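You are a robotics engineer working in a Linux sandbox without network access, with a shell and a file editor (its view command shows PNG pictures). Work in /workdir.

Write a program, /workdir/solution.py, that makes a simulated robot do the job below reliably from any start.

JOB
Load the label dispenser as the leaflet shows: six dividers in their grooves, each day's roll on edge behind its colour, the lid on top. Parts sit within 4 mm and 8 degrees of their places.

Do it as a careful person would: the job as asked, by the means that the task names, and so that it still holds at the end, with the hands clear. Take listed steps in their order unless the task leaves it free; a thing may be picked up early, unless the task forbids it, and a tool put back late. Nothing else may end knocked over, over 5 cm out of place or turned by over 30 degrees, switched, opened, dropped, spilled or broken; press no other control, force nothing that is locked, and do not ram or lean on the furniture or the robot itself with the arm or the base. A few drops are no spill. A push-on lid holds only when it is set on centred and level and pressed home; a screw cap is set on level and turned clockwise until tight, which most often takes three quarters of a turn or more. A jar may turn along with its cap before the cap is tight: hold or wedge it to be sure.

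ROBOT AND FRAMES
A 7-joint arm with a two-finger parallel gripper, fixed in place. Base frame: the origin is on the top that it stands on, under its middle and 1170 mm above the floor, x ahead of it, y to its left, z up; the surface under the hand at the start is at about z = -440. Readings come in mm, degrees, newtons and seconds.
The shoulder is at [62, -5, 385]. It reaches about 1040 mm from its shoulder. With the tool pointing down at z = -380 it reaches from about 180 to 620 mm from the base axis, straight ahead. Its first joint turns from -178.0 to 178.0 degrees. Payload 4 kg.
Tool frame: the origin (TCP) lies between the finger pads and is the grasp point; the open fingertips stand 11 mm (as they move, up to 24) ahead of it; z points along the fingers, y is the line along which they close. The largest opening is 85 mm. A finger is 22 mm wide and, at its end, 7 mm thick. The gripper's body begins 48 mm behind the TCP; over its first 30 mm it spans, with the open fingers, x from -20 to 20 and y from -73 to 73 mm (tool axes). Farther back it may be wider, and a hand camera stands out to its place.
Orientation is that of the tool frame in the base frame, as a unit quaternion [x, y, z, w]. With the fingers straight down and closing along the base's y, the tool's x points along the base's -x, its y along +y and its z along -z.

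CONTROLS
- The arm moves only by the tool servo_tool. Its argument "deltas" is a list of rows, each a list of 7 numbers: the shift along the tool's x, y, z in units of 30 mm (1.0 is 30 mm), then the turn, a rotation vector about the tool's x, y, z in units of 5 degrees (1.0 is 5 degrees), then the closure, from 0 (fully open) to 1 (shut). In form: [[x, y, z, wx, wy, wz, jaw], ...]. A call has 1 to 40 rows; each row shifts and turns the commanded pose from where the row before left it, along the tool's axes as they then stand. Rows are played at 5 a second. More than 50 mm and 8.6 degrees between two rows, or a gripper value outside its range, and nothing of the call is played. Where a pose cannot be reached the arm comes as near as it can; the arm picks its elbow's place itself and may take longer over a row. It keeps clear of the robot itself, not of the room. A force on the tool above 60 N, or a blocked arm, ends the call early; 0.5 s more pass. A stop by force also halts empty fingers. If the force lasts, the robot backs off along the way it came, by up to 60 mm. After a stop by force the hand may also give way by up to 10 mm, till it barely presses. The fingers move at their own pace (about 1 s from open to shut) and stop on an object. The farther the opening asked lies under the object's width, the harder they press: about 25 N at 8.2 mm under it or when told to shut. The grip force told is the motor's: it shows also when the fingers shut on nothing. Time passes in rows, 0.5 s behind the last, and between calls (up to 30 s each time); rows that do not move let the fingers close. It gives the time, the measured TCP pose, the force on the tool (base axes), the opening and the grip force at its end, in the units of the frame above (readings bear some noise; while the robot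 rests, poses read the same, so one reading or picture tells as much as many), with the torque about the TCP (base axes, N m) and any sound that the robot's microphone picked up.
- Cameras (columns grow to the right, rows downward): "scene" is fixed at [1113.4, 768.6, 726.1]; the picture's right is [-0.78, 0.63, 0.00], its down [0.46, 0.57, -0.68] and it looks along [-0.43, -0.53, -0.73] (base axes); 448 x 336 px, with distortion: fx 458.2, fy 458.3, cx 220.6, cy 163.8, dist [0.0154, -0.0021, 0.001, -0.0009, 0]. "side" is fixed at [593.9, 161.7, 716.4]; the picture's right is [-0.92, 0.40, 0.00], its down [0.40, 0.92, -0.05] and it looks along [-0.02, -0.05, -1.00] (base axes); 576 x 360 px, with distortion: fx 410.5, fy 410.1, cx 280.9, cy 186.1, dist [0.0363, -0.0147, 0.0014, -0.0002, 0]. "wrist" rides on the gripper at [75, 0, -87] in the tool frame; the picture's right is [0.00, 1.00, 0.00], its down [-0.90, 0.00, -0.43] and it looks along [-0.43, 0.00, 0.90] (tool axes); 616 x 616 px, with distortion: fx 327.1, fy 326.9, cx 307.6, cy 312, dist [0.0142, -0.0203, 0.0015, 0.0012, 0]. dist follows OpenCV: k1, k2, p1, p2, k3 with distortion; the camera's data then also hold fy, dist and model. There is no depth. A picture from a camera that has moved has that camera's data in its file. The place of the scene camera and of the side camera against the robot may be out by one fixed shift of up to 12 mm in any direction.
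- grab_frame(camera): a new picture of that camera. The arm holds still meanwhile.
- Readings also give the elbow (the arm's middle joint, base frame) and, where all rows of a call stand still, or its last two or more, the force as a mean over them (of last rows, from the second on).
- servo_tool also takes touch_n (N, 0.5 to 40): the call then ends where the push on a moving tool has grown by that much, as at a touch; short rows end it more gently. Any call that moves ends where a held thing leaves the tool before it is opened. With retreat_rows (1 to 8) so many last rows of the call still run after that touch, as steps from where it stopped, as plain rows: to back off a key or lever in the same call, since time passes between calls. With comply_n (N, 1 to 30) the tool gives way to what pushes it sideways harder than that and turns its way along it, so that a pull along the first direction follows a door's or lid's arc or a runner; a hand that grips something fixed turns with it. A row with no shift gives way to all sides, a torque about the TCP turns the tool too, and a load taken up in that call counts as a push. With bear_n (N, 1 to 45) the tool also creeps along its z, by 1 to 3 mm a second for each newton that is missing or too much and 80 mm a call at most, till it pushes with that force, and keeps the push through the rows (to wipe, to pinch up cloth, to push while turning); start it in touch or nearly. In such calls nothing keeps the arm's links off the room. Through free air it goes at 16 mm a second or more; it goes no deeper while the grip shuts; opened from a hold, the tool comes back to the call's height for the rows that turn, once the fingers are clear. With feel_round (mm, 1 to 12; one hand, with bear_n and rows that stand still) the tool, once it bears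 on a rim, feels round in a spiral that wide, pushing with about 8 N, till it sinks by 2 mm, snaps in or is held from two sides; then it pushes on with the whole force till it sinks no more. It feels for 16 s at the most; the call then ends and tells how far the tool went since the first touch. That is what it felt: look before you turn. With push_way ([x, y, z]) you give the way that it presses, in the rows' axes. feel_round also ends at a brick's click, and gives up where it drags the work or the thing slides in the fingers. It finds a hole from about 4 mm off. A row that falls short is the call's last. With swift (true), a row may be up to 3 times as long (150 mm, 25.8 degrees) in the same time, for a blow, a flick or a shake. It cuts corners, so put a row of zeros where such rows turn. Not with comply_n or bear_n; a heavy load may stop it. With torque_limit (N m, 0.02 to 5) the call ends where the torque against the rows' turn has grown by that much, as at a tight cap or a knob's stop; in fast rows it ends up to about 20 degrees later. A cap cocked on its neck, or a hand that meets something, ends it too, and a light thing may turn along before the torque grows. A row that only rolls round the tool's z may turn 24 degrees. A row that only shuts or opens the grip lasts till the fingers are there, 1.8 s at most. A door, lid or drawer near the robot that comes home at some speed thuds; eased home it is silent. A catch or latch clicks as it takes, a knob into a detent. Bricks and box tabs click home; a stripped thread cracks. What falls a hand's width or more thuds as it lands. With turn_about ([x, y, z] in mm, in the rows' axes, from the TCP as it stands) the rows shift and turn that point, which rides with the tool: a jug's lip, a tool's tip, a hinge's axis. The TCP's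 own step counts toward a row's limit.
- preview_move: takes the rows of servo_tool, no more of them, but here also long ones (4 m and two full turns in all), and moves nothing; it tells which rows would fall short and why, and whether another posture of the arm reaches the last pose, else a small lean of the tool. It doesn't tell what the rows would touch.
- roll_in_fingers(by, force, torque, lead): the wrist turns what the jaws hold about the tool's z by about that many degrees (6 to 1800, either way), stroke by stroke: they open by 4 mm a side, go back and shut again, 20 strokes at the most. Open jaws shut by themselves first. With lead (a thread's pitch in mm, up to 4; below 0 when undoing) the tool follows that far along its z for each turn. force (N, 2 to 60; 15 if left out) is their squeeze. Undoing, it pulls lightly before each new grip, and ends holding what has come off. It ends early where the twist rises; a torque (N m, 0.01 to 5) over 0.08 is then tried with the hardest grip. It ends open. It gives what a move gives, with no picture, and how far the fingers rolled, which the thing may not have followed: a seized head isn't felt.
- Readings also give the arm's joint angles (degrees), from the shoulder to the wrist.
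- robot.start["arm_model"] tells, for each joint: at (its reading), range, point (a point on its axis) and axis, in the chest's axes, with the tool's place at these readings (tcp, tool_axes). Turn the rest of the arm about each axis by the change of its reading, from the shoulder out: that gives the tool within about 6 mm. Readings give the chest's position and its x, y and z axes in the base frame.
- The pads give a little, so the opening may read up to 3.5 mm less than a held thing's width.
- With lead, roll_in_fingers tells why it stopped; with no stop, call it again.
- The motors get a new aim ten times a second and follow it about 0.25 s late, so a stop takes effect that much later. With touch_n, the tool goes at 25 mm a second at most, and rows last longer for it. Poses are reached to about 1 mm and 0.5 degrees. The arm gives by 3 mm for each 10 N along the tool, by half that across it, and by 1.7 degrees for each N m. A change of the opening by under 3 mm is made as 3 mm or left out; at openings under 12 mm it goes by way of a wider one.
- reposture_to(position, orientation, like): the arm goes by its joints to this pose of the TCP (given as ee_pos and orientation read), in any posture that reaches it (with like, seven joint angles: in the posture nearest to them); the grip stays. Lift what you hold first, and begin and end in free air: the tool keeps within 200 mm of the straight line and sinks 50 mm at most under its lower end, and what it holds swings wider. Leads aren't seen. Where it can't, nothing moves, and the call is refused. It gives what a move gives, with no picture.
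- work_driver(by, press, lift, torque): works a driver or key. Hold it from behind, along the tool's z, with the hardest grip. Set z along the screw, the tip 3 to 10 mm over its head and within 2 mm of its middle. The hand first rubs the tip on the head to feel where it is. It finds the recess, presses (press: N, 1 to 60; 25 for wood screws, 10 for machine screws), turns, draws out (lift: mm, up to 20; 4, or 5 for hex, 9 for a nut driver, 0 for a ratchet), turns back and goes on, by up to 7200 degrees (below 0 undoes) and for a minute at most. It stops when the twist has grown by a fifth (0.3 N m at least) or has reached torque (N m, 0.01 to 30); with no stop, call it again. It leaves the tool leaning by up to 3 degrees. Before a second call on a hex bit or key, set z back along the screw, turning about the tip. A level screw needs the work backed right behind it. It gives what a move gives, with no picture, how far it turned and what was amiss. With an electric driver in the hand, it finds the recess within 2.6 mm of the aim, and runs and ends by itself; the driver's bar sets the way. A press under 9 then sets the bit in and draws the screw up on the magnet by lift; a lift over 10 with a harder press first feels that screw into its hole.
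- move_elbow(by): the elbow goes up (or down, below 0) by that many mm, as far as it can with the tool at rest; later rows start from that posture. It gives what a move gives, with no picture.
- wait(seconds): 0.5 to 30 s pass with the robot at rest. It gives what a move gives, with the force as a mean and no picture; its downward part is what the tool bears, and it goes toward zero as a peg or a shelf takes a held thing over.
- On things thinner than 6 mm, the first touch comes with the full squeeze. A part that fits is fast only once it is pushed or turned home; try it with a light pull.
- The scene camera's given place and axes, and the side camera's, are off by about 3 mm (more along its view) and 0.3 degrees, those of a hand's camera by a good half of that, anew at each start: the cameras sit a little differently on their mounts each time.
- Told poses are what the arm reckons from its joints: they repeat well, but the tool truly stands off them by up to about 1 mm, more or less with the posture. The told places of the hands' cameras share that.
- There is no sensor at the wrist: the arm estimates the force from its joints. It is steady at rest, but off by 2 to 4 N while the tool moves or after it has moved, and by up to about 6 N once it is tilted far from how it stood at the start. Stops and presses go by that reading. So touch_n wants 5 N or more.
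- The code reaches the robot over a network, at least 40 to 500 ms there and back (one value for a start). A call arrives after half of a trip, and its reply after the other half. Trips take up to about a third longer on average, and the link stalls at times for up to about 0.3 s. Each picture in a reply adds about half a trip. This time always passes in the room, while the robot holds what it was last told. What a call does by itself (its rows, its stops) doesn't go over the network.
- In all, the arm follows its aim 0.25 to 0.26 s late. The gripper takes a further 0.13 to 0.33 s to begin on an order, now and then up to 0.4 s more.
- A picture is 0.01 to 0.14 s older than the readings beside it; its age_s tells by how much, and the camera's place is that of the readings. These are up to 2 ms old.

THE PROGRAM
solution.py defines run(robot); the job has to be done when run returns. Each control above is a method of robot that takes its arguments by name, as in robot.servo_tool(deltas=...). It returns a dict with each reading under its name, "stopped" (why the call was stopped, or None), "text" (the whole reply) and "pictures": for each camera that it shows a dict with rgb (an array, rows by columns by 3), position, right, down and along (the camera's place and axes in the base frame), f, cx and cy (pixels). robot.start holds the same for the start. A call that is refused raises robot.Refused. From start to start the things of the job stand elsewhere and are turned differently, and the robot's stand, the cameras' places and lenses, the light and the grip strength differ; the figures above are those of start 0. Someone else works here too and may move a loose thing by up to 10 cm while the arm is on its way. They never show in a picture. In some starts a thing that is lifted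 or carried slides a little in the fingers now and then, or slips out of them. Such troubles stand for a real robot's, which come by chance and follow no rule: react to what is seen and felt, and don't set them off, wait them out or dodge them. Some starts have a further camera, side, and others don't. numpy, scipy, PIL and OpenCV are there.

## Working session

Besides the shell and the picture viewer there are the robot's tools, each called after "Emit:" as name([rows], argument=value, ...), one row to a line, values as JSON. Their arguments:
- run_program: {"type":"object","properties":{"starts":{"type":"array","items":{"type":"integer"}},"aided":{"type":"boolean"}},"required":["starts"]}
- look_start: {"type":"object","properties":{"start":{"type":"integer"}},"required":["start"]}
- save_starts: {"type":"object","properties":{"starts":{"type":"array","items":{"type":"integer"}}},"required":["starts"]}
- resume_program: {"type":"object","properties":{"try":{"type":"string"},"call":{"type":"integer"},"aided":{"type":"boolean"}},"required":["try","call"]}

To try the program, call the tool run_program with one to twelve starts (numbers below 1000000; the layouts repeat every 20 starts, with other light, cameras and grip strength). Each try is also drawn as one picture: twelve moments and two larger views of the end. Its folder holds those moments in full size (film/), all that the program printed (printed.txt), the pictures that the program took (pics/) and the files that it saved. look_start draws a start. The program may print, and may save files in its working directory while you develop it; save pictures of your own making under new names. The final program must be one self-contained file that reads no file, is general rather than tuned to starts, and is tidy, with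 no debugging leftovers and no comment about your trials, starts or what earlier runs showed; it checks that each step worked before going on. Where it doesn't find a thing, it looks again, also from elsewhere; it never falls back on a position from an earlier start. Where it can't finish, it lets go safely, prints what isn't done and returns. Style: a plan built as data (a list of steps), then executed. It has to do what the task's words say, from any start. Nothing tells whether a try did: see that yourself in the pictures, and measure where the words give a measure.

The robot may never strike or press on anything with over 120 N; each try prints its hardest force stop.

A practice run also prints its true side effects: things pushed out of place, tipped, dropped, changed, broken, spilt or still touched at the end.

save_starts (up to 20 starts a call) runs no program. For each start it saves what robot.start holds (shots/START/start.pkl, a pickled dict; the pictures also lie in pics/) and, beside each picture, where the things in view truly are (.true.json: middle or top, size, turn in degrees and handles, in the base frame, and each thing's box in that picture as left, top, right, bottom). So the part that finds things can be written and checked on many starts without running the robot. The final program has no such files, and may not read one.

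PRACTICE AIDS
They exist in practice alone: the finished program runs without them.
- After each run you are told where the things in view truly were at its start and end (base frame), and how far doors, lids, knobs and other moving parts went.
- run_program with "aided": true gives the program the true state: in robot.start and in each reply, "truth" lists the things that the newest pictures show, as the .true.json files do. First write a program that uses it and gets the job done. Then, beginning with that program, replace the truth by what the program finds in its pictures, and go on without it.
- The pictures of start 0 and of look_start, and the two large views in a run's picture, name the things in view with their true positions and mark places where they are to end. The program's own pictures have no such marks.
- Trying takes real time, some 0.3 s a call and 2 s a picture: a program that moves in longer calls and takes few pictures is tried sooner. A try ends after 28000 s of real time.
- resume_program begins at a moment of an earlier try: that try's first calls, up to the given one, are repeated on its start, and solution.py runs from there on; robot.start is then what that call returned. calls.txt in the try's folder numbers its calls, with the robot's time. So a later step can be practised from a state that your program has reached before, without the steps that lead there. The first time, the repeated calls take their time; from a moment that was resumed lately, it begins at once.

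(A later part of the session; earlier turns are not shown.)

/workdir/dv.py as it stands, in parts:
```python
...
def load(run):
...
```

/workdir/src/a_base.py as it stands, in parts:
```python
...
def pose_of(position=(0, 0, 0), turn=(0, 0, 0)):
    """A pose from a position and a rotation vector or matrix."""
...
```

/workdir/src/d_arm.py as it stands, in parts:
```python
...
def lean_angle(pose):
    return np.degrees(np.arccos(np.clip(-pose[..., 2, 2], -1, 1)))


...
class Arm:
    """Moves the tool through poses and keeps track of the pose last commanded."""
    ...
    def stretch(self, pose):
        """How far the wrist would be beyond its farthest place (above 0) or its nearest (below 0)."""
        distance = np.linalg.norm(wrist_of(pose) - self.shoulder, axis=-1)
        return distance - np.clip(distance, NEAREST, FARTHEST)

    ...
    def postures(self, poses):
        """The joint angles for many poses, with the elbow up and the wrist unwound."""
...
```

```bash
cd /workdir; cat src/f_grips.py
```

```text
# ---------------------------------------------------------------------------- grips

MOST_LEAN, TRANSFER_COST = 62.0, 60.0


@dataclass
class Grip:
    """The tool's pose in a part's frame as it takes the part, and as it then holds it.

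    give: by how many degrees the tool may be askew as it takes the part.
    shifts: whether it moves the part so much as it shuts that the part has to stand free.
    """
    take: np.ndarray
    hold: np.ndarray
    width: float
    opening: float
    cost: float
    give: float = 0.0
    shifts: bool = False


def pinch(tips, heading, lean, width):
    return tool_pose(tips, heading, lean) @ pose_of(-fingertip(width) * Z)


def divider_grips():
    """By its faces. To reach far, the hand goes off the middle and leans a little out of the divider's plane."""
    for heading, lean, aside, height, tilt in itertools.product(
            (-90, 90), range(-30, 31, 3), (-18, -9, 0, 9, 18), (3, 11), (-20, -14, *range(-8, 9, 2), 14, 20)):
        tips = np.array([0, aside, height])
        hold = pinch(tips, heading, lean * X, 3)
        cost = abs(lean) + 1.5 * abs(aside) + 2 * height + 6 * abs(tilt)
        yield Grip(turned(hold, tilt * Y, tips), hold, 3, max(20, 1.6 * abs(tilt)), cost, shifts=abs(tilt) > 8)


def roll_grips():
    """Across its round side, so that the fingers fit between the dividers."""
    for heading, lean, spin in itertools.product((0, 180), range(-24, 25, 2), range(-20, 21, 5)):
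        hold = pose_of(turn=lean * X) @ pinch(-9 * Z, heading, 0 * X, 55)
        yield Grip(pose_of(turn=spin * X) @ hold, hold, 55, 72, abs(lean) + 2 * abs(spin))


def lid_grips():
    """By the sides of its handle, or else by the handle's ends."""
    for heading, lean in itertools.product((0, 90, 180, 270), range(-24, 25, 3)):
        width = 60 if heading % 180 else 14
        hold = pinch((18 + abs(lean) / 6) * Z, heading, lean * level(heading + 90), width)
        yield Grip(hold, hold, width, width + 17, abs(lean) + width / 2)


def other_divider_grips():
    """By its faces from any side, or across two edges with the fingers' leading corners just past it.

    Fingertips that stand square on it and barely pass it hold poorly.
    """
    for heading, lean, y, z in itertools.product((-90, 90), range(0, 360, 15), (-26, -13, 0, 13, 26), (-19, 0, 19)):
        hold = pinch((0, y, z), heading, lean * X, 3)
        depth = -apply(inverse(hold), DIVIDER.points[::4])[:, 2].min() + fingertip(3)
        yield Grip(hold, hold, 3, 13, abs(depth - 28) / 2, 10)
    for (closing, along, width), side, angle, place, (past, cost) in itertools.product(
            [(Y, Z, DIVIDER_WIDTH), (Z, Y, DIVIDER_HEIGHT)], (-1, 1), range(0, 360, 15), (-15, 0, 15),
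            [(1.4, 12), (6, 4), (11, 0)]):
        cosine, sine = level(angle)[:2].round(6)
        ahead, normal = cosine * X + sine * along, np.copysign(X, cosine)
        axes = np.column_stack([np.cross(side * closing, ahead), side * closing, ahead])
        corner = 11 * np.sign(axes[:, 0] @ normal) * axes[:, 0]
        hold = pose_of(place * along + past * normal - corner - fingertip(width) * ahead, axes)
        loose = past < 2 and sine == 0
        yield Grip(hold, hold, width, width + 10, 8 + cost + 70 * loose + abs(place) / 5, past - 1)


def other_roll_grips():
    """Across its round side from any angle, or by its faces."""
    for heading, lean, past, spin in itertools.product((0, 180), range(-90, 91, 15), (0, 4, 9), range(0, 360, 15)):
        hold = pose_of(turn=lean * Y) @ pinch(-past * Z, heading, 0 * X, 55)
        yield Grip(pose_of(turn=spin * X) @ hold, hold, 55, 66, 2 * (9 - past), 10)
    for heading, lean, past, spin in itertools.product((-90, 90), (-25, 0, 25), (-8, 4), range(0, 360, 15)):
        hold = pose_of(turn=lean * X) @ pinch(-past * Z, heading, 0 * X, ROLL_WIDTH)
        yield Grip(pose_of(turn=spin * X) @ hold, hold, ROLL_WIDTH, 36, 10 - past, 8)


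@dataclass
class Kind:
    """How one kind of part is handled.

    rests: how it may be put down on the table, upright first, each with how far it may drop into that.
    entry: how deep it sinks into its place. slack: how far short of that it counts as seated.
    hitches: how it may hang above its place. play: how far it may stand off its place or a hitch.
    release: by how much the fingers open to let go. in_hand_spread: how it may shift in them.
    """
    grips: list
    other_grips: list
    rests: list
    entry: float
    slack: float
    hitches: list
    play: tuple
    release: float
    in_hand_spread: tuple = None


LYING = [(np.eye(4), 0), (FLAT, 10), (inverse(FLAT), 10)]
RAISED = [pose_of(9 * Z), pose_of(18 * Z)]
ONE_CORNER_ON_RIM = [pose_of((0, -4.6 * side, 8), 13 * side * X) for side in (-1, 1)]
KINDS = {
    DIVIDER: Kind(list(divider_grips()), list(other_divider_grips()),
                  LYING + [(pose_of(turn=turn * X), 0) for turn in (90, 180, 270)], RIM - FLOOR, 4,
                  RAISED + ONE_CORNER_ON_RIM, (0.8, 1, 1.2, 1.2, 1.5, 0.6), 12),
    ROLL: Kind(list(roll_grips()), list(other_roll_grips()), LYING, END_TOP - FLOOR, 12,
               RAISED, (1.2, 2, 2, 0, 1.5, 1), 6, (1.5, 0.5, 3, 0, 1.5, 1)),
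    LID: Kind(list(lid_grips()), [], LYING[:1], LID_SKIRT, 4,
              RAISED, (1.2, 2, 2, 2, 1.5, 1), 20, (1.5, 1, 3, 1, 1.5, 0.7)),
}


def backed_off(part, grip):
    """The tool's pose from which it goes straight at a part."""
    points = apply(inverse(grip.take), part.shape.points)
    nearest = points[np.abs(points[:, :2]).max(1) < 40, 2].min()
    return part.pose @ grip.take @ pose_of((nearest - fingertip(grip.width) - 24) * Z)


def cheapest(options, count=None):
    """The first few (cost, ...) options that are possible at all, in the order of their cost."""
    possible = (option for option in options if option[0] < np.inf)
    return sorted(itertools.islice(possible, count), key=lambda option: option[0])


@dataclass(eq=False)
class Stations:
    """Poses, all the same way up, in which a part may be put down to be gripped anew.

    drop: how far it may drop into them. onward: for each, the cost of loading the part from there.
    """
    poses: np.ndarray
    costs: np.ndarray
    drop: float = 0.0
    raised: bool = False
    upright: bool = False

    def __post_init__(self):
        self.onward = np.full(len(self.poses), np.inf)


class Planner:
    """Chooses grips that the arm can reach and, for a part that has gone astray, that the hand has room for."""

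    def __init__(self, arm, bench, part, goal):
        self.arm, self.bench, self.part, self.goal, self.kind = arm, bench, part, goal, KINDS[part.shape]
        self.others = [thing for thing in bench.known if thing is not part]
        self.inner = min(off_axis(apply(thing.pose, thing.shape.points)).min() for thing in self.others)

    @functools.lru_cache
    def terrains(self, with_others):
        """What surely stands on the table, and what may."""
        return self.bench.floor.terrain(1.6, self.others if with_others else []), self.bench.floor.terrain(5)

    def strain(self, tools, grip, wary=True):
        """The costs of many poses of the tool, by their lean, their twist and what may stand under the hand.

        If wary, it keeps a margin from the things known and from the end of the arm's reach.
        """
        lean, twist, wrists = lean_angle(tools), np.abs(self.arm.twist(tools)), wrist_of(tools)
        beyond = np.abs(self.bench.beyond_sector(wrists))
        possible = (lean < MOST_LEAN) & (self.arm.spare(tools) > (9 if wary else 5))
        possible &= (beyond < 8) & (off_axis(wrists) > self.inner - 130)
        for bump in self.arm.bumps:
            possible &= np.linalg.norm(wrists - bump, axis=1) > 70
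        costs = np.where(possible, lean / 3 + np.maximum(0, twist - 120) / 4 + 5 * beyond, np.inf)
        if possible.any():
            points = apply_each(tools[possible], hand_corners(grip.opening, grip.width))
            sure, feared = self.bench.floor.headroom(points, np.array(self.terrains(wary)))
            unwound = np.abs(self.arm.postures(tools[possible])[:, 4]) < 125
            costs[possible] += np.where(unwound & (sure > 0), np.maximum(0, -feared) / 3, np.inf)
        return costs

    def gap(self, tool, opening, closing_to):
        """How near the hand comes to the table and to the other things."""
        return nearness(hand_shape(opening, closing_to), tool, self.others, self.bench.table)[1].min()

    def exact_strain(self, tool, grip):
        """The cost of one pose of the tool, with the things round it taken as they are shaped."""
        cost = self.strain(tool[None], grip, False)[0]
        for opening in (grip.width, grip.opening):
            gap = self.gap(tool, opening, grip.width) if cost < np.inf else 0
            cost += 2 * max(0, 4 - gap) + 25 * max(0, -0.5 - gap) if gap > -2 else np.inf
        return cost

    def missed(self, tool):
        """The cost of trying again what has not worked before."""
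        return 25 * sum(np.hypot(*apart(tool, earlier)) < 25 for _, earlier in self.part.misses)

    def risk(self, grip, pose):
        """The cost of gripping the part at a pose."""
        tool, hand = pose @ grip.take, hand_shape(grip.opening, grip.opening)
        cost = self.exact_strain(tool, grip) + self.missed(tool)
        part = replace(self.part, pose=pose)
        fits = cost < np.inf and nearness(hand, tool, [part], -np.inf)[1].min() > -0.5
        return cost if fits and self.arm.spare(backed_off(part, grip)) > 0 else np.inf

    def loading_grip(self):
        """A grip with which the part can go straight to its place, or None."""
        pose, grips = self.part.pose, [grip for grip in self.kind.grips if self.part.astray or not grip.shifts]
        tools = np.array([[pose @ grip.take, self.goal @ grip.hold] for grip in grips])
        spare, twist = self.arm.spare(tools), np.abs(self.arm.twist(tools)).max(1)
        costs = [grip.cost for grip in grips] + 12 * np.maximum(0, 10 - spare).sum(1)
        costs += twist / 10 + np.maximum(0, twist - 120)
        options = cheapest(zip(np.where(spare.min(1) > 0, costs, np.inf), grips))
        if self.part.astray:
            options = cheapest(((cost + 2 * self.risk(grip, pose), grip) for cost, grip in options), 60)
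        return options[0][1] if options else None

    def resting_poses(self):
        """Yields each way of putting the part down on the plane z = 0, and how far it may drop into that."""
        for turn, drop in self.kind.rests:
            yield shifted(turn, -apply(turn, self.part.shape.points)[:, 2].min() * Z), drop

    def table_stations(self):
        """Yields the stations on bare spots of the table."""
        floor = self.bench.floor
        room = floor.room(self.others)
        spots = floor.grid[::3, ::3][room[::3, ::3] > 18]
        spots = spots[(self.bench.beyond_sector(spots) == 0) & (off_axis(spots) > self.inner - 20)
                      & (np.linalg.norm(spots - self.arm.shoulder, axis=1) < FARTHEST + WRIST_LENGTH + 20)]
        places = [pose_of(spot, yaw * Z) for spot in spots[::len(spots) // 120 + 1] for yaw in range(0, 360, 15)]
        for rest, drop in self.resting_poses():
            poses = np.reshape(places, (-1, 4, 4)) @ rest
            margin = room[floor.cells(apply_each(poses, self.part.shape.points[::6]))].min(1)
            yield Stations(poses[margin > 8], np.maximum(0, 30 - margin[margin > 8]), drop, upright=rest[2, 2] > 0.9)

    def raised_stations(self):
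        """Yields the stations of a divider across the tops of two standing ones. Up there the hand can lean farther."""
        rows = [[thing.pose for thing in holder.contents if thing.shape is DIVIDER]
                for holder in (self.bench.rack, self.bench.dispenser)]
        tops = [shifted(one, (other[:3, 3] - one[:3, 3]) / 2 + DIVIDER_HEIGHT / 2 * Z)
                for row in rows for one, other in itertools.combinations(row, 2) if apart(one, other)[0] < 40]
        for rest, drop in self.resting_poses() if tops and self.part.shape is DIVIDER else ():
            foot = apply(rest, DIVIDER.points)
            foot = foot[foot[:, 2] < 0.5]
            yaws = [yaw for yaw in range(0, 360, 30)
                    if min((foot @ level(-yaw)).max(), (foot @ level(180 - yaw)).max()) > 20.5]
            poses = np.array([top @ pose_of(turn=yaw * Z) @ rest for top in tops for yaw in yaws])
            yield Stations(poses, np.full(len(poses), 10.0 if drop else 20.0), raised=True, upright=rest[2, 2] > 0.9)

    def station_costs(self, groups, grip):
        """Yields for a grip: stations, which of them suit it, their costs, and whether it can take the part there."""
        for stations in groups:
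            tools, low = stations.poses @ grip.hold, 0
            if len(tools) == 0 or lean_angle(tools[0]) > MOST_LEAN:
                continue
            if stations.raised:
                costs = self.strain(tools, grip, False) + np.where(self.arm.spare(tools) > 9, 0, np.inf)
                for k in np.flatnonzero(costs < np.inf):
                    costs[k] = self.exact_strain(tools[k], grip)
            else:
                low = self.bench.table - 0.5 - apply(tools[0], hand_corners(grip.width, grip.width))[:, 2].min()
                costs = self.strain(tools, grip) if low < stations.drop else np.inf
            suited = np.flatnonzero(costs < np.inf)
            if len(suited):
                yield stations, suited, (costs + stations.costs)[suited], low <= 0

    def links(self):
        """For each of the other grips, the best stations to go to: (cost of all the rest of the way, station).

        Works backwards: the way on from a station is a loading grip, or a transfer and the way on from there.
        """
        groups = [*self.table_stations(), *self.raised_stations()]
        for grip, stations in itertools.product(self.kind.grips[::7], groups):
            if stations.upright and self.arm.spare(self.goal @ grip.hold) > 9:
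                costs = grip.cost / 3 + self.strain(stations.poses @ grip.take, grip)
                stations.onward = np.minimum(stations.onward, costs)
        links = [(grip, list(self.station_costs(groups, grip))) for grip in self.kind.other_grips]
        for grip, ends in 3 * links:
            best = min(((stations.onward[suited] + costs).min() for stations, suited, costs, _ in ends), default=np.inf)
            for stations, suited, costs, _ in (end for end in ends if end[3]):
                stations.onward[suited] = np.minimum(stations.onward[suited], TRANSFER_COST + grip.cost + costs + best)
        return [(grip, cheapest((stations.onward[suited[k]] + costs[k], stations.poses[suited[k]])
                                for stations, suited, costs, _ in ends
                                for k in np.argsort(stations.onward[suited] + costs)[:40:10]))
                for grip, ends in links]

    def ways_from(self, pose):
        """(cost, grip, station) for each way of bringing the part from a pose to a better one, the cheapest first."""
        options = []
        for grip, ways in self.links:
            take = pose @ grip.take
            if ways and lean_angle(take) < MOST_LEAN:
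                take = self.arm.reachable(take, fingertip(grip.width)) if grip.give > 1 else take
                taken = replace(grip, take=inverse(pose) @ take)
                askew = apart(taken.take, grip.take)[1]
                cost = grip.cost + 2 * askew + self.risk(taken, pose) if askew <= grip.give + 0.1 else np.inf
                options += [(cost + more, taken, station) for more, station in ways[:3]]
        return cheapest(options)

    def transfer(self):
        """For a part that cannot be loaded as it lies: a grip and a station to bring it to, or None."""
        ways = self.ways_from(self.part.pose)
        note("transfer", self.part.name, ways[0][0], 0, ways[0][1].width, self.part.pose @ ways[0][1].take, ways[0][2], ways[0][2] @ ways[0][1].hold) if ways else None
        return ways[0][1:] if ways else None

    def can_slide(self, shift):
        """Whether nothing stands in the way of the part."""
        shape, floor = self.part.shape, self.bench.floor
        shares = np.linspace(0, 1, 2 + int(np.linalg.norm(shift) / 3))
        poses = [shifted(self.part.pose, share * shift + 2 * Z) for share in shares]
        return floor.depth[floor.cells(apply(poses[-1], shape.points))].max() == 0 and all(
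            nearness(shape, pose, self.others, -np.inf)[1].min() > -1 for pose in poses[2:])

    def drag(self):
        """For a part that cannot be gripped as it lies: where shut fingers press on it, and how far they drag it."""
        part, presses, options = self.part, [], []
        points = apply(part.pose, part.shape.points * (1, 0.75, 0.75))
        points = points[~hidden(points + Z, part.position + 900 * Z, [(part.pose, part.shape.solids)])]
        for point, heading in itertools.product(points[::len(points) // 12 + 1], range(0, 360, 45)):
            tool = self.arm.reachable(pinch(point + 2 * Z, heading, 0 * X, 0), fingertip(0))
            on_part = inverse(part.pose) @ tool
            press = Grip(on_part, on_part, 0, 0, (point[2] - points[:, 2].min()) / 2)
            presses.append((press.cost + self.exact_strain(tool, press) + self.missed(tool), press))
        for shift in (length * level(way) for length in (18, 40, 80, 150) for way in range(0, 360, 20)):
            pose = shifted(part.pose, shift)
            onward = cheapest(((cost + self.exact_strain(pose @ press.take, press), press)
                               for cost, press in cheapest(presses)), 3)
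            if onward and self.can_slide(shift):
                merely_nearer = 600 + np.linalg.norm(pose[:3, 3] - self.arm.shoulder)
                then = min([merely_nearer] + [way[0] for way in self.ways_from(pose)])
                options.append((onward[0][0] + then + np.linalg.norm(shift) / 4, onward[0][1], shift))
        if not options:
            raise Trouble(f"the hand cannot get at the {part.name}")
        note("drag", cheapest(options)[0][0], part.pose @ cheapest(options)[0][1].take, cheapest(options)[0][2])
        return cheapest(options)[0][1:]
```

```bash
cd /workdir; cat src/g_job.py src/z_dev.py; cat sub.py dv.py rim.py
```

```text
# ---------------------------------------------------------------------------- handling

NUDGES = sorted(itertools.product((0, 0.9, -0.9, 1.8, -1.8), (0, 1.1, -1.1, 2.2, -2.2, 3.3, -3.3)),
                key=lambda nudge: np.hypot(2.6 * nudge[0], nudge[1]))[:23]
TOUCH, CARRY_HEIGHT, MOST_REGRIPS = 7.0, 96.0, 7


def sits(pose, goal):
    distance, angle = apart(pose, goal)
    return distance < 3.5 and angle < 6


class Loader:
    """Takes parts and sets them into the dispenser."""

    def __init__(self, arm, bench):
        self.arm, self.bench = arm, bench
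        self.part, self.grip, self.held, self.origin = None, None, None, None

    def follow(self, thing, view):
        """Makes sure that a thing stands where it stood. If it has been moved, learns where to and starts anew."""
        found = self.bench.track(thing, view)
        distance, angle = apart(thing.pose, found.pose)
        if found.merit < FOUND:
            self.bench.overviews = []
            if self.part is not None:
                self.put_back()
            self.bench.find(thing, self.bench.dispenser.position)
            raise Trouble(f"the {thing.name} had to be looked for")
        thing.move_to(found.pose)
        if distance > 12 or angle > 6:
            raise Trouble(f"the {thing.name} has been moved")

    def approach(self, part, grip):
        """Goes to a part, and makes sure from afar and from near that it stands where it stood."""
        arm, bench, holder = self.arm, self.bench, self.bench.holder_of(part) or part
        aside = part.pose[:3, 0] * np.sign(part.pose[:3, 0] @ (bench.dispenser.position - part.position))
        arm.opening = grip.opening
        bench.travel(bench.above(shifted(part.pose @ grip.take, 50 * aside)))
        views = [arm.view()]
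        self.follow(holder, views[0])
        arm.move(arm.reachable(shifted(backed_off(part, grip), 25 * aside)))
        views.append(arm.view())
        self.follow(holder, views[1])
        found = fit(part.shape, part.pose, views, (1.5, 1.5, 0.4, 0.3, 0.3, 1.5), bench.bodies(part))
        note("part", part.name, found)
        if found.merit < 0.8 * FOUND:
            part.astray = True
            raise Trouble(f"the {part.name} is not where it was")
        part.pose = found.pose
        arm.move(backed_off(part, grip))

    def take(self, planner, grip):
        arm, bench, part = self.arm, self.bench, planner.part
        if part.astray:
            part.misses.append((part.pose, part.pose @ grip.take))
            arm.opening = grip.opening
            bench.travel(backed_off(part, grip))
        else:
            self.approach(part, grip)
        start, tool, part.astray = arm.aim, part.pose @ grip.take, True
        short = arm.feel(tool, 8)
        note("down", short)
        if grip.width > 55 and planner.gap(tool, grip.width, grip.width) < 1.5:
            advance = fingertip(grip.width) - fingertip(grip.opening)
            arm.feel(tool @ pose_of((advance + 3) * Z), 6, 2)
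            note("ground", inverse(tool) @ arm.pose, advance)
            arm.move(arm.aim @ pose_of((1 - advance) * Z))
        if short > 4:
            arm.move(start, stride=12)
            raise Trouble(f"the fingers met something above the {part.name}")
        arm.grip(max(0, grip.width - 10))
        note("gripped", arm.width)
        if not max(1, grip.width - 4) < arm.width < grip.width + 2:
            arm.grip(grip.opening)
            arm.move(start, stride=12)
            raise Trouble(f"the fingers missed the {part.name}")
        arm.opening, holder = 0, bench.holder_of(part)
        if holder:
            holder.contents.remove(part)
        self.part, self.grip, self.held, self.origin, part.misses = part, grip, inverse(grip.hold), arm.aim, []
        arm.move(shifted(arm.aim, 22 * Z), stride=8)

    def still_held(self):
        return self.part is not None and self.arm.width > max(1, self.grip.width - 5)

    def look_in_hand(self):
        """A picture in which the held part is measured anew, since it may have slid."""
        part, view = self.part, self.arm.view()
        if not self.still_held():
            raise Trouble(f"the {part.name} has slipped out of the fingers")
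        taken = inverse(self.grip.hold)
        if part.shape is DIVIDER:
            measured = divider_in_hand(view, taken)
        else:
            spread = KINDS[part.shape].in_hand_spread
            fits = [fit(part.shape, view.tool @ taken @ pose_of(-drop * Z), [view], spread) for drop in (0, 6)]
            found = max(fits, key=lambda found: found.merit)
            note("hand fit", found)
            measured = inverse(view.tool) @ found.pose if found.merit > 0.8 * FOUND else self.held
        distance, angle = apart(self.held, measured)
        if distance > 2.3 or angle > 2:
            self.held = measured
        part.pose = view.tool @ self.held
        note("held", part.name, inverse(taken) @ self.held, part.pose, inverse(taken) @ measured)
        return view

    def carry_height(self, *poses):
        """How high the tool has to be, turned as in these poses, for the held part to pass over everything."""
        points = apply(self.held, self.part.shape.points)
        return CARRY_HEIGHT + max(pose[2, 3] - apply(pose, points)[:, 2].min() for pose in poses)

    def carry(self, goal):
        self.bench.travel(goal, self.carry_height(self.arm.aim, goal, tool_pose(0 * X, 0)))

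    def sighting_pose(self, pose):
        """A pose above the given one from which the held part hides little of the dispenser."""
        if self.part.shape is not LID:
            return self.bench.above(pose, self.carry_height(pose))
        across = self.bench.dispenser.pose[:3, 1]
        return self.bench.above(shifted(pose, (150 if abs(pose[:3, 1] @ across) > 0.7 else 100) * across), 240)

    def set_in(self, place):
        """Lowers the held part into its place by touch, and lets go once it is all the way down."""
        arm, bench, part, kind = self.arm, self.bench, self.part, KINDS[self.part.shape]
        dispenser = bench.dispenser

        def tool_at(x, y, z):
            return dispenser.pose @ pose_of((x, y, z)) @ place @ inverse(self.held)

        self.carry(self.sighting_pose(tool_at(0, 0, 0)))
        view = self.look_in_hand()
        known = dispenser.pose
        self.follow(dispenser, view)
        self.refine_dispenser(view)
        if part.shape is LID and apart(known, dispenser.pose)[0] < 4:
            dispenser.move_to(known)
        self.carry(bench.above(tool_at(0, 0, 0), self.carry_height(tool_at(0, 0, 0))))
        for x, y in NUDGES:
            arm.move(tool_at(x, y, kind.entry + 20))
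            view = self.look_in_hand()
            if part.shape is not LID:
                self.follow(dispenser, view)
                self.refine_dispenser(view)
            arm.move(tool_at(x, y, kind.entry + 12))
            short = arm.feel(tool_at(x, y, -2), TOUCH) - 2
            note("seat", part.name, (x, y), short, arm.state["wrist_force"])
            if short < kind.slack:
                part.pose = dispenser.pose @ place
                dispenser.contents.append(part)
                return self.let_go(min(self.grip.width + kind.release, FULL_OPENING), 42)
            arm.move(shifted(arm.aim, 10 * Z), stride=8)
        self.put_back()
        raise Trouble(f"the {part.name} does not go in")

    def refine_dispenser(self, view):
        dispenser = self.bench.dispenser
        found = fit(DISPENSER, dispenser.pose, [view], (1, 1, 0.3, 0.05, 0.05, 0.5), self.bench.bodies(dispenser))
        note("refine", found)
        if found.merit > 0.8 * FOUND:
            dispenser.move_to(found.pose)

    def let_go(self, opening, retreat):
        self.arm.grip(opening)
        self.part = None
        self.arm.move(self.arm.aim @ pose_of(-retreat * Z), stride=12)

    def set_down(self, tool):
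        """Lowers the held part by touch to where the tool is at about this pose, and lets go."""
        self.arm.move(shifted(tool, 14 * Z), stride=12)
        self.arm.feel(shifted(tool, -4 * Z), 5, 2)
        note("set down", inverse(tool) @ self.arm.pose)
        self.part.pose = self.arm.pose @ self.held
        self.let_go(self.grip.opening, 55)

    def put_back(self):
        """Returns the held part to where it was taken."""
        tool = self.origin @ inverse(self.grip.hold) @ inverse(self.held)
        self.carry(shifted(tool, 45 * Z))
        self.set_down(tool)

    def drag(self, part, press, shift):
        """Drags a part along under the shut fingertips."""
        arm, tool = self.arm, part.pose @ press.take
        part.misses.append((part.pose, tool))
        arm.opening = 0
        self.bench.travel(shifted(tool, 25 * Z))
        short = arm.feel(shifted(tool, -8 * Z), 5, 3)
        note("pressed", short)
        if short < 16:
            arm.play(arm.route(arm.aim, [shifted(arm.aim, shift)], 4, False), bear_n=5)
            arm.aim, part.pose = arm.pose, shifted(part.pose, shift)
        arm.move(shifted(arm.aim, 25 * Z), stride=12)

    def rearrange(self, planner):
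        """Brings a part that lies badly into a better pose."""
        arm, part, way = self.arm, planner.part, planner.transfer()
        if way is None:
            return self.drag(part, *planner.drag())
        grip, station = way
        self.take(planner, grip)
        self.carry(shifted(station @ grip.hold, 40 * Z))
        view = arm.view()
        found = fit(part.shape, view.tool @ self.held, [view], SKETCHES[part.shape].spread)
        note("loose", found, grip.hold @ inverse(view.tool) @ found.pose)
        if found.merit > FOUND and grip.width > 3:
            self.held = inverse(view.tool) @ found.pose
        self.set_down(station @ inverse(self.held))

    def check(self, part, place):
        """Looks from two sides whether a part that has been let go sits in its place."""
        arm, bench, kind, views = self.arm, self.bench, KINDS[part.shape], []
        above = bench.above(arm.aim, 240 if part.shape is LID else CLEAR_HEIGHT)
        for aside in (45, -45):
            bench.travel(arm.reachable(shifted(above, aside * bench.dispenser.pose[:3, 0])))
            views.append(arm.view())
            if part.shape is not LID:
                self.follow(bench.dispenser, views[-1])
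                self.refine_dispenser(views[-1])
        goal = bench.dispenser.pose @ place
        guesses = [goal] + [goal @ hitch for hitch in kind.hitches]
        fits = [fit(part.shape, guess, views, kind.play, bench.bodies(part)) for guess in guesses]
        seated = max((found.merit for found in fits if sits(found.pose, goal)), default=0)
        hanging = max((found.merit for found in fits if not sits(found.pose, goal)), default=0)
        note("check", part.name, fits[0], inverse(goal) @ fits[0].pose, [seated, hanging], goal)
        if seated < max(0.8 * FOUND, hanging + 0.03):
            raise Trouble(f"the {part.name} does not sit in its place")

    def load(self, part, place):
        """Brings a part into its place from wherever it is."""
        bench, remap = self.bench, True
        if self.part is not None and self.arm.spare(bench.dispenser.pose @ place @ inverse(self.held)) < 0:
            self.put_back()
        for _ in range(MOST_REGRIPS):
            if self.part is not None:
                self.set_in(place)
                return self.check(part, place)
            if part.astray:
                bench.locate(part, remap)
                if sits(part.pose, bench.dispenser.pose @ place):
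                    return bench.dispenser.contents.append(part)
            planner = Planner(self.arm, bench, part, bench.dispenser.pose @ place)
            grip = planner.loading_grip()
            if grip:
                self.take(planner, grip)
            elif part.astray:
                self.rearrange(planner)
                remap = False
            else:
                part.astray = True
        raise Trouble(f"the {part.name} is not to be gripped as it has to be")

    def load_divider(self, k):
        self.load(self.bench.dividers[k], pose_of((PITCH * (k - 2.5), 0, FLOOR + DIVIDER_HEIGHT / 2)))

    def load_roll(self, k):
        self.load(self.bench.rolls[k], pose_of((PITCH * (k - 3), 0, FLOOR + ROLL_RADIUS)))

    def load_lid(self):
        self.load(self.bench.lid, pose_of((END_TOP - LID_SKIRT) * Z))

    def recover(self):
        """After trouble: notes a part that has slipped, puts back one that is not held for loading, and rises."""
        if self.part is not None and not self.still_held():
            self.part.pose, self.part = self.arm.pose @ self.held, None
        elif self.part is not None and not any(self.grip is grip for grip in KINDS[self.part.shape].grips):
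            self.put_back()
        self.stand_clear()

    def stand_clear(self):
        if self.bench.table is not None and self.arm.aim[2, 3] < self.bench.table + CLEAR_HEIGHT:
            self.arm.move(self.bench.above(self.arm.aim), stride=16)

    def withdraw(self):
        """Gives up: returns what is held, or else lowers it where it is, and takes the hand clear."""
        def lower():
            self.arm.feel(self.bench.above(self.arm.aim, 20), TOUCH)
            self.let_go(self.grip.opening, 55)

        for way in (self.put_back, lower):
            with contextlib.suppress(Trouble, self.arm.robot.Refused):
                if self.still_held():
                    way()
        with contextlib.suppress(Trouble, self.arm.robot.Refused):
            self.stand_clear()


# ---------------------------------------------------------------------------- the plan

ATTEMPTS = 10


@dataclass
class Step:
    title: str
    action: callable
    arguments: tuple = ()


def make_plan(bench, loader):
    return [
        Step("find the dispenser", bench.find_dispenser),
        Step("read the colour strip", bench.read_strip),
        Step("find the rolls", bench.find_rolls),
        Step("find the lid", bench.find_lid),
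        Step("find the dividers", bench.find_dividers),
        *(Step(f"stand divider {k + 1} in its groove", loader.load_divider, (k,)) for k in range(6)),
        *(Step(f"stand the {day} roll in its bay", loader.load_roll, (k,)) for k, day in enumerate(DAYS)),
        Step("put the lid on", loader.load_lid),
        Step("take the hand clear", loader.stand_clear),
    ]


def execute(step, loader, robot):
    """Tries a step until it has worked. Returns whether it has."""
    for attempt in range(ATTEMPTS):
        note("step", step.title)
        try:
            if attempt:
                loader.recover()
            step.action(*step.arguments)
            return True
        except (Trouble, ValueError, robot.Refused) as trouble:
            print(f"Trying to {step.title}: {trouble}")
            note("TROUBLE", str(trouble))
    return False


def run(robot):
    arm = Arm(robot)
    bench = Bench(arm)
    loader = Loader(arm, bench)
    plan = make_plan(bench, loader)
    for number, step in enumerate(plan):
        if not execute(step, loader, robot):
            loader.withdraw()
            print("Not done: " + "; ".join(left.title for left in plan[number:]) + ".")
            return
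    print("The dispenser is loaded and its lid is on.")
import pickle as _pickle, time as _time, traceback as _tb
_LOG = []
_ROBOT = [None]


def note(*args):
    _LOG.append(("note", _ROBOT[0].n, [("fit", a.pose, a.support, a.count) if isinstance(a, Fit) else a for a in args]))


def _pack(pictures):
    return {c: {**p, "rgb": cv2.imencode(".png", np.asarray(p["rgb"]))[1]} for c, p in (pictures or {}).items()}


_DROPS = 0
_WHEN = (8, 28)
_CAP = 500
_POOL = range(6)
_LAST = None
_TEST = {}
_execute, _make_plan = execute, make_plan


def make_plan(bench, loader):
    return _make_plan(bench, loader)[:_LAST]


def execute(step, loader, robot):
    _TEST["limit"] = robot.n + _CAP
    return _execute(step, loader, robot)


_init = Loader.__init__


def _loader_init(self, arm, bench):
    _init(self, arm, bench)
    rnd = np.random.default_rng(int(np.asarray(arm.robot.start["pictures"]["wrist"]["rgb"]).sum()))
    _TEST.update(loader=self, rnd=rnd, victims=set(rnd.choice(_POOL, _DROPS, replace=False)))


Loader.__init__ = _loader_init


_TILTS = 0
_set_in = Loader.set_in


def _tilted_set_in(self, place):
    rnd = _TEST["rnd"]
    tilted = _TEST.setdefault("tilted", set(rnd.choice(6, _TILTS, replace=False)))
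    index = (self.bench.dividers + self.bench.rolls + [self.bench.lid]).index(self.part)
    if index in tilted:
        tilted.remove(index)
        side = rnd.choice([-1, 1])
        note("TILT", index, side)
        wrong = place @ pose_of((0, -side * _TILT_Y, 9), 13.5 * side * X)
        _set_in(self, wrong)
        self.bench.dividers[index].pose = self.bench.dispenser.pose @ place
    else:
        _set_in(self, place)


_TILT_Y = 4.2
Loader.set_in = _tilted_set_in


def _maybe_drop(kw):
    loader, rnd = _TEST["loader"], _TEST["rnd"]
    rows, bench = kw["deltas"], loader.bench
    if loader.part is None or len(kw) > 1:
        return False
    index = (bench.dividers + bench.rolls + [bench.lid]).index(loader.part)
    if index not in _TEST["victims"]:
        return False
    k = _TEST.setdefault(index, int(rnd.integers(*_WHEN)))
    _TEST[index] -= len(rows)
    if k >= min(len(rows), 33):
        return False
    k = max(k, 0)
    _TEST["victims"].remove(index)
    jaw = min(1, 1 - (loader.grip.width + 7) / 85)
    kw["deltas"] = rows[:k] + [row[:6] + [jaw] for row in rows[k:k + 3]] + [[0] * 6 + [jaw]] * 2 + [[0] * 6 + [1]] * 2
    note("DROP", loader.part.name, k, len(rows))
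    return True


class _Proxy:
    def __init__(self, robot):
        self._r, self.start, self.Refused, self.n = robot, robot.start, robot.Refused, 0

    def __getattr__(self, name):
        def call(**kw):
            self.n += 1
            if self.n > _TEST.get("limit", 999):
                raise RuntimeError("call cap")
            dropped = name == "servo_tool" and _maybe_drop(kw)
            r = getattr(self._r, name)(**kw)
            if dropped:
                r = {**r, "stopped": "test drop"}
            _LOG.append((name, self.n, kw, {k: v for k, v in r.items() if k != "pictures"}, _pack(r.get("pictures"))))
            return r
        return call


_run = run


def run(robot):
    _ROBOT[0] = _Proxy(robot)
    _LOG.append(("start", 0, {}, {k: v for k, v in robot.start.items() if k != "pictures"}, _pack(robot.start.get("pictures"))))
    try:
        _run(_ROBOT[0])
    except Exception:
        print(_tb.format_exc()[-700:])
    finally:
        _pickle.dump(_LOG, open("log.pkl", "wb"))
def sub(f,*pairs):
    s=open(f).read()
    for a,b in pairs:
        assert s.count(a)==1,(f,a,s.count(a))
        s=s.replace(a,b)
    open(f,'w').write(s)
def between(f,a,b,new):
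    s=open(f).read(); assert s.count(a)==1,(a,s.count(a)); i=s.index(a); j=s.index(b,i); open(f,'w').write(s[:i]+new+s[j:])
import glob,pickle,json,numpy as np,cv2
from PIL import Image
from tools import montage,start,truth,crop
for f in sorted(glob.glob('src/[a-y]_*.py')): exec(compile(open(f).read(),f,'exec'))
def draw(view,items,k=2,others=(),gamma=1):
    im=cv2.resize((255*(view.rgb/255)**gamma).astype(np.uint8),None,fx=k,fy=k,interpolation=cv2.INTER_CUBIC)
    for it in items:
        sh,pose=it[:2]; col=it[2] if len(it)>2 else (255,0,255)
        P=apply(pose,sh.points); ok=view.sees(P,[(pose,sh.solids),*others])&(np.abs((sh.normals*unit(apply(inverse(pose),view.eye)-sh.points)).sum(1))<0.088)
        for u in view.project(P)[0][ok]: cv2.circle(im,tuple(np.round((u+.5)*k-.5).astype(int)),1,col,-1)
    return im
def label(im,t):
    im=np.ascontiguousarray(im); cv2.putText(im,t,(4,16),0,.55,(0,0,0),3); cv2.putText(im,t,(4,16),0,.55,(0,255,255),1); return im
def p6(T): return np.r_[T[:3,3],turn_of(T)].round(2)
np.set_printoptions(suppress=True,linewidth=200)
def load(run):
    d=run if '/' in str(run) else sorted(glob.glob(f'runs/{int(run):03d}_*'))[0]
    L=pickle.load(open(d+'/log.pkl','rb')); out=[]
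    for e in L:
        if e[0]!='note':
            for p in e[4].values():
                if p['rgb'].ndim<3 or p['rgb'].shape[-1]==1: p['rgb']=cv2.imdecode(p['rgb'],1)
        out.append(e)
    return out
def views_of(L,mount=None):
    mount=calibrate_wrist([L[0][4]['wrist']]) if mount is None else mount
    V={}; w=85
    for e in L:
        if e[0]=='note': continue
        w=e[3].get('gripper_width',w)
        if 'wrist' in e[4]: V[e[1]]=View(e[4]['wrist'],mount,max(w,0)); V[e[1]].truth=e[3].get('truth')
    return V
def notes(L,n): return [e[2] for e in L if e[0]=='note' and e[1]==n]
_N=[]
def note(*a): _N.append(a)
from dv import *
import sys
from multiprocessing import Pool
RIMS=np.array([(x,y,RIM+.3) for x in np.arange(-108,109,4.) for y in (-40,40)])
def one(d):
    L=load(d); V=views_of(L); rows=[]; nd=0; nr=0; step=0
    for e in L:
        if e[0]!='note': continue
        a=e[2]
        if a[0]=='step':
            if 'divider' in a[1] and 'stand' in a[1]: nd=int(a[1].split()[2])-1
            if 'roll in' in a[1]: nd=6; nr=[k for k,dn in enumerate(DAYS) if dn in a[1]][0]
            if 'lid on' in a[1]: break
        if a[0]=='refine' and e[1] in V:
            step+=1
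            if step%3: continue
            v=V[e[1]]; D=a[1][1]
            others=[(D@pose_of((PITCH*(k-2.5),0,35)),DIVIDER.solids) for k in range(nd)]+[(D@pose_of((PITCH*(k-3),0,32.5)),ROLL.solids) for k in range(nr)]
            r=[]
            for y in (0,-3,3):
                f=fit(DISPENSER,D@pose_of(y*Y),[v],(1,1,.3,.05,.05,.5),others)
                P=apply(f.pose,RIMS); ok=v.sees(P,[*others,(f.pose,DISPENSER.solids)])
                b=v.sample(v.project(P[ok])[0]).mean()/255 if ok.any() else 0
                r+= [(inverse(D)@f.pose)[1,3],f.merit,b]
            rows.append([e[1]]+r)
    R=np.array(rows); out=f'{d} n={len(R)} bright {np.percentile(R[:,3],[0,50,100]).round(2)}\n'
    for w in (0,.3,.5):
        S=R[:,[2,5,8]]+w*R[:,[3,6,9]]; Yy=R[:,[1,4,7]]
        pick=Yy[np.arange(len(R)),S.argmax(1)]
        far=np.where(np.abs(Yy-pick[:,None])>1.5,S,0).max(1)
        out+=f'   w={w} moved {[(int(n),round(float(p),1)) for n,p in zip(R[:,0],pick) if abs(p)>1]} least margin {np.sort(S.max(1)-far)[:3].round(2)}\n'
    return out
if __name__=='__main__':
    with Pool(4) as p:
        for o in p.imap(one,sorted(glob.glob('runs/032*')+glob.glob('runs/027*116')+glob.glob('runs/031*109'))): print(o,end='')
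```

```bash
cd /workdir; ls runs | tail -12; cat lg.py; tail -30 runs/032_start132/printed.txt; tail -25 runs/032_start132/calls.txt | cut -c1-250
```

```text
031_start109
031_start112
031_start114
031_start117
032_start118
032_start122
032_start129
032_start132
032_start134
032_start135
032_start136
032_start137
from dv import *
import sys
def fmt(a):
    if isinstance(a,tuple) and a and isinstance(a[0],str) and a[0]=='fit': return f"<{a[2]:.2f} n{a[3]} {np.r_[a[1][:3,3],bearing(a[1][:3,0])].round(1).tolist()}>"
    if isinstance(a,np.ndarray) and a.shape==(4,4): return str(p6(a).round(1).tolist())
    if isinstance(a,np.ndarray): return str(a.round(0).astype(int).tolist())
    if isinstance(a,(list,tuple)): return '['+' '.join(fmt(x) for x in a)+']'
    if isinstance(a,(float,np.floating)): return f'{a:.2f}'
    return str(a)
def raw(d): return pickle.load(open(d+'/log.pkl','rb'))
def show(d,lo=0,hi=9999,keys=None):
    for e in raw(d):
        if not lo<=e[1]<=hi: continue
        if e[0]=='note':
            if keys is None or e[2][0] in keys: print(e[1],*[fmt(a) for a in e[2]])
        elif e[0]=='preview_move':
            if 'short' in e[3]['text']: print(e[1],'PREVIEW',e[3]['text'][:200])
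        elif e[0]!='start' and e[0]!='grab_frame' and ((e[3].get('stopped') and 'as much as' not in e[3]['stopped']) or 'sound' in e[3]['text'] or 'out of reach' in e[3]['text']):
            print(e[1],'>>',e[3].get('stopped'),[l[:160] for l in e[3]['text'].split('\n') if 'reach' in l or 'sound' in l])
if __name__=='__main__':
    d=glob.glob('runs/'+sys.argv[1].replace('/','_start'))[0]
    show(d,int(sys.argv[2]),int(sys.argv[3]),sys.argv[4].split(',') if len(sys.argv)>4 else None)
Trying to stand divider 4 in its groove: the arm stopped: stopped in row 7: the held thing left the tool; the commanded pose is now the measured one
Trying to stand divider 4 in its groove: the arm stopped: stopped in row 6: the held thing left the tool; the commanded pose is now the measured one
Trying to stand divider 4 in its groove: the arm stopped: stopped in row 15: the held thing left the tool; the commanded pose is now the measured one
Trying to stand divider 4 in its groove: the arm stopped: out of reach
Trying to stand divider 4 in its groove: the arm stopped: out of reach
Trying to stand divider 4 in its groove: the arm stopped: out of reach
Trying to stand divider 4 in its groove: the arm stopped: out of reach
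Trying to stand divider 4 in its groove: the arm stopped: out of reach
Trying to stand divider 4 in its groove: the arm stopped: out of reach
Trying to stand divider 4 in its groove: the arm stopped: out of reach
Not done: stand divider 4 in its groove; stand divider 5 in its groove; stand divider 6 in its groove; stand the Monday roll in its bay; stand the Tuesday roll in its bay; stand the Wednesday roll in its bay; stand the Thursday roll in its bay; stand the Friday roll in its bay; stand the Saturday roll in its bay; stand the Sunday roll in its bay; put the lid on; take the hand clear.
331 865.8 s servo_tool
332 869.0 s reposture_to
333 871.7 s servo_tool
334 875.0 s servo_tool
335 876.7 s servo_tool
336 878.0 s servo_tool
337 879.9 s servo_tool
338 882.0 s servo_tool
339 884.5 s servo_tool
340 890.4 s reposture_to
341 892.3 s servo_tool
342 896.2 s reposture_to
343 898.5 s servo_tool
344 898.9 s grab_frame
345 901.2 s servo_tool
346 904.2 s servo_tool
347 905.9 s servo_tool
348 908.4 s servo_tool
349 911.8 s servo_tool
350 913.3 s servo_tool
351 914.7 s servo_tool
352 916.0 s servo_tool
353 917.3 s servo_tool
354 918.6 s servo_tool
355 919.8 s servo_tool
```

```bash
cd /workdir; cat > q16.py <<'E'
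from dv import *
import types
L=pickle.load(open('runs/032_start132/log.pkl','rb'))
st=L[0][3]
class R: pass
arm=Arm.__new__(Arm)
joints=np.array(st["arm_model"]["point"])
arm.shoulder=np.array(st["chest position"])+joints[0]*(1,1,0)
arm.upper_arm,arm.forearm=np.linalg.norm(np.diff(joints[1::2],axis=0),axis=1)
arm.most_pitch=st["arm_model"]["range"][1][1]
print(st["arm_model"]["range"])
for e in L:
    if e[0] in('note','start') or e[1]<330: continue
    r=e[3]
    if 'ee_pos' not in r: continue
    P=pose_of(r['ee_pos'],Rotation.from_quat(r['orientation']).as_matrix())
    print(e[1],e[0][:6],np.round(r['ee_pos']),'lean',lean_angle(P).round(0),np.round(r['joint angles']),'model',arm.postures(P[None])[0].round(0),'stretch',arm.stretch(P).round(0), 'OOR' if 'out of reach' in r['text'] else '')
print([e[3]['text'] for e in L if e[1]==349 and e[0]!='note'][0])
E
python q16.py; python lg.py 032/132 300 360 step,TROUBLE,transfer,located,held,seat | cut -c1-260
```

```text
[[-175.0, 175.0], [-126.0, 126.0], [-175.0, 175.0], [2.0, 145.0], [-175.0, 175.0], [-117.0, 117.0], [-175.0, 175.0]]
330 servo_ [ 202. -467.  201.] lean 0.0 [-71.  37.   4.  95.  -3.  48.   3.] model [-73.  37.   0.  95.   0.  48.  -0.] stretch 0.0 
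331 repost [ 202. -468.  201.] lean 0.0 [-74.  37.  -1.  95.   1.  48.  92.] model [-73.  37.   0.  95.   0.  48.  92.] stretch 0.0 
332 servo_ [ 312. -486.  234.] lean 0.0 [-65.  41.  -4.  79.   3.  60.  90.] model [-62.  41.   0.  79.   0.  60.  92.] stretch 0.0 
333 repost [ 312. -486.  234.] lean 45.0 [-84.  54.  -0.  71. -41.  80. 130.] model [-84.  54.   0.  71. -41.  80. 130.] stretch 0.0 
334 servo_ [ 311. -486.   51.] lean 45.0 [-85.  72.  -1.  69. -43.  68. 142.] model [-84.  72.   0.  69. -44.  68. 142.] stretch 0.0 
335 servo_ [ 340. -469.   18.] lean 45.0 [-83.  75.  -3.  71. -45.  63. 143.] model [-81.  75.   0.  71. -47.  64. 144.] stretch 0.0 
336 servo_ [ 344. -467.   15.] lean 45.0 [-82.  75.  -3.  70. -44.  62. 142.] model [-81.  75.   0.  70. -47.  64. 144.] stretch 0.0 
337 servo_ [ 343. -468.   15.] lean 45.0 [-82.  75.  -3.  71. -44.  62. 142.] model [-81.  75.   0.  71. -47.  64. 144.] stretch 0.0 
338 servo_ [ 342. -468.   18.] lean 45.0 [-82.  75.  -3.  70. -44.  63. 142.] model [-81.  75.   0.  70. -47.  64. 144.] stretch 0.0 
339 servo_ [ 343. -468.   37.] lean 45.0 [-82.  73.  -3.  72. -44.  63. 142.] model [-81.  72.   0.  72. -47.  65. 143.] stretch 0.0 
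340 servo_ [ 343. -468.  207.] lean 45.0 [-82.  55.  -2.  75. -42.  74. 131.] model [-81.  55.   0.  75. -43.  75. 132.] stretch 0.0 
341 repost [ 343. -467.  205.] lean 0.0 [-59.  43.   0.  82.  -0.  55.  46.] model [-59.  43.   0.  82.   0.  55.  46.] stretch 0.0 
342 servo_ [ 305. -437.  205.] lean 0.0 [-60.  38.   1.  92.  -0.  50.  46.] model [-61.  38.   0.  92.   0.  50.  45.] stretch 0.0 
343 repost [ 305. -437.  205.] lean 45.0 [-46.  66.   2.  48.  21. 104.  31.] model [-47.  66.   0.  48.  23. 104.  30.] stretch 0.0 
344 servo_ [ 305. -437.   71.] lean 45.0 [-47.  78.   1.  46.  22.  95.  26.] model [-47.  78.   0.  46.  22.  95.  26.] stretch 0.0 
346 servo_ [ 307. -436.   45.] lean 45.0 [-46.  82.   1.  44.  22.  94.  26.] model [-46.  81.   0.  45.  23.  94.  26.] stretch 0.0 
347 servo_ [ 307. -437.   31.] lean 45.0 [-46.  83.   1.  43.  22.  93.  26.] model [-47.  83.   0.  43.  23.  94.  26.] stretch 0.0 
348 servo_ [ 307. -437.   31.] lean 45.0 [-46.  83.   1.  43.  22.  93.  26.] model [-47.  83.   0.  43.  23.  93.  25.] stretch 0.0 
349 servo_ [ 345. -446.   70.] lean 45.0 [-45.  85.   2.  30.  21. 104.  29.] model [-45.  85.   0.  30.  23. 105.  29.] stretch 0.0 
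350 servo_ [ 345. -445.  277.] lean 45.0 [-38.  69.  30.  31.   3. 118.  45.] model [-45.  68.   0.  30.  25. 119.  35.] stretch 0.0 OOR
351 servo_ [ 346. -445.  318.] lean 43.0 [-35.  66.  40.  32.  -3. 118.  49.] model [-44.  64.   0.  31.  26. 120.  36.] stretch 0.0 OOR
352 servo_ [ 346. -446.  339.] lean 41.0 [-34.  63.  42.  33.  -3. 118.  50.] model [-44.  61.   0.  32.  26. 120.  36.] stretch 0.0 OOR
353 servo_ [ 347. -446.  353.] lean 41.0 [-34.  62.  42.  33.  -3. 117.  50.] model [-44.  59.   0.  32.  27. 120.  36.] stretch 0.0 OOR
354 servo_ [ 347. -445.  364.] lean 40.0 [-34.  61.  42.  33.  -2. 118.  50.] model [-44.  59.   0.  32.  27. 120.  36.] stretch 0.0 OOR
355 servo_ [ 346. -445.  370.] lean 40.0 [-34.  60.  42.  33.  -2. 118.  50.] model [-44.  58.   0.  32.  27. 120.  36.] stretch 0.0 OOR
356 servo_ [ 346. -445.  377.] lean 40.0 [-34.  59.  42.  34.  -2. 117.  50.] model [-44.  57.   0.  33.  27. 120.  37.] stretch 0.0 OOR
time_s: 908.4
ee_pos: [345.1, -446.1, 70.0]
orientation: [0.916, -0.113, -0.383, -0.042]
wrist_force: [1.7, 0.9, -1.6]
moment: [-0.28, 0.64, -0.01]
gripper_width: 85.0
finger_force: 0.2
joint angles: [-44.6, 85.1, 1.5, 29.9, 21.3, 104.4, 29.2]
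elbow: [355.0, -298.0, 421.0]
joints allow a turn about the tool's z of: [220.0, -150.0]
chest position: [0.0, 0.0, 384.9]
chest axes: [[1.0, 0.0, 0.0], [0.0, 1.0, 0.0], [0.0, 0.0, 1.0]]
329 located divider [342.5, -467.9, 1.0, 110.5, 29.5, -110.5] [[dispenser [259.0, -193.0, -0.6, 0.0, 0.0, -89.0]] [tray [266.9, 47.1, 0.1, -0.0, -0.0, -92.4]] [Thursday roll [180.1, 78.7, 33.6, -0.0, -0.0, -92.4]] [Sunday roll [177.8, 22.8, 33.6, -0.0, -0.0, -
329 transfer divider 62.07 0 75.00 [340.6, -468.9, 17.3, -151.3, -40.4, -62.7] [289.1, -432.4, 29.5, 0.0, 0.0, 165.0] [304.8, -436.6, 31.6, -159.8, 21.0, 66.2]
350 >> None ['out of reach, approached as far as the arm can: row 8 (row 8: joint 6 at its end (1 is at the shoulder); short by 22.0 mm and 0.0 degrees)']
350 TROUBLE the arm stopped: out of reach
350 step stand divider 4 in its groove
351 >> None ['out of reach, approached as far as the arm can: row 3 (row 3: joint 6 at its end (1 is at the shoulder); short by 23.0 mm and 1.0 degrees)']
351 TROUBLE the arm stopped: out of reach
351 step stand divider 4 in its groove
352 >> None ['out of reach, approached as far as the arm can: row 2 (row 2: joint 6 at its end (1 is at the shoulder); short by 9.0 mm and 0.0 degrees)']
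352 TROUBLE the arm stopped: out of reach
352 step stand divider 4 in its groove
353 >> None ['out of reach, approached as far as the arm can: row 2 (row 2: joint 6 at its end (1 is at the shoulder); short by 18.0 mm and 1.0 degrees)']
353 TROUBLE the arm stopped: out of reach
353 step stand divider 4 in its groove
354 >> None ['out of reach, approached as far as the arm can: row 2 (row 2: joint 6 at its end (1 is at the shoulder); short by 18.0 mm and 0.0 degrees)']
354 TROUBLE the arm stopped: out of reach
354 step stand divider 4 in its groove
355 >> None ['out of reach, approached as far as the arm can: row 1 (row 1: joint 6 at its end (1 is at the shoulder); short by 4.0 mm and 0.0 degrees)']
355 TROUBLE the arm stopped: out of reach
355 step stand divider 4 in its groove
356 >> None ['out of reach, approached as far as the arm can: row 1 (row 1: joint 6 at its end (1 is at the shoulder); short by 4.0 mm and 0.0 degrees)']
356 TROUBLE the arm stopped: out of reach
```

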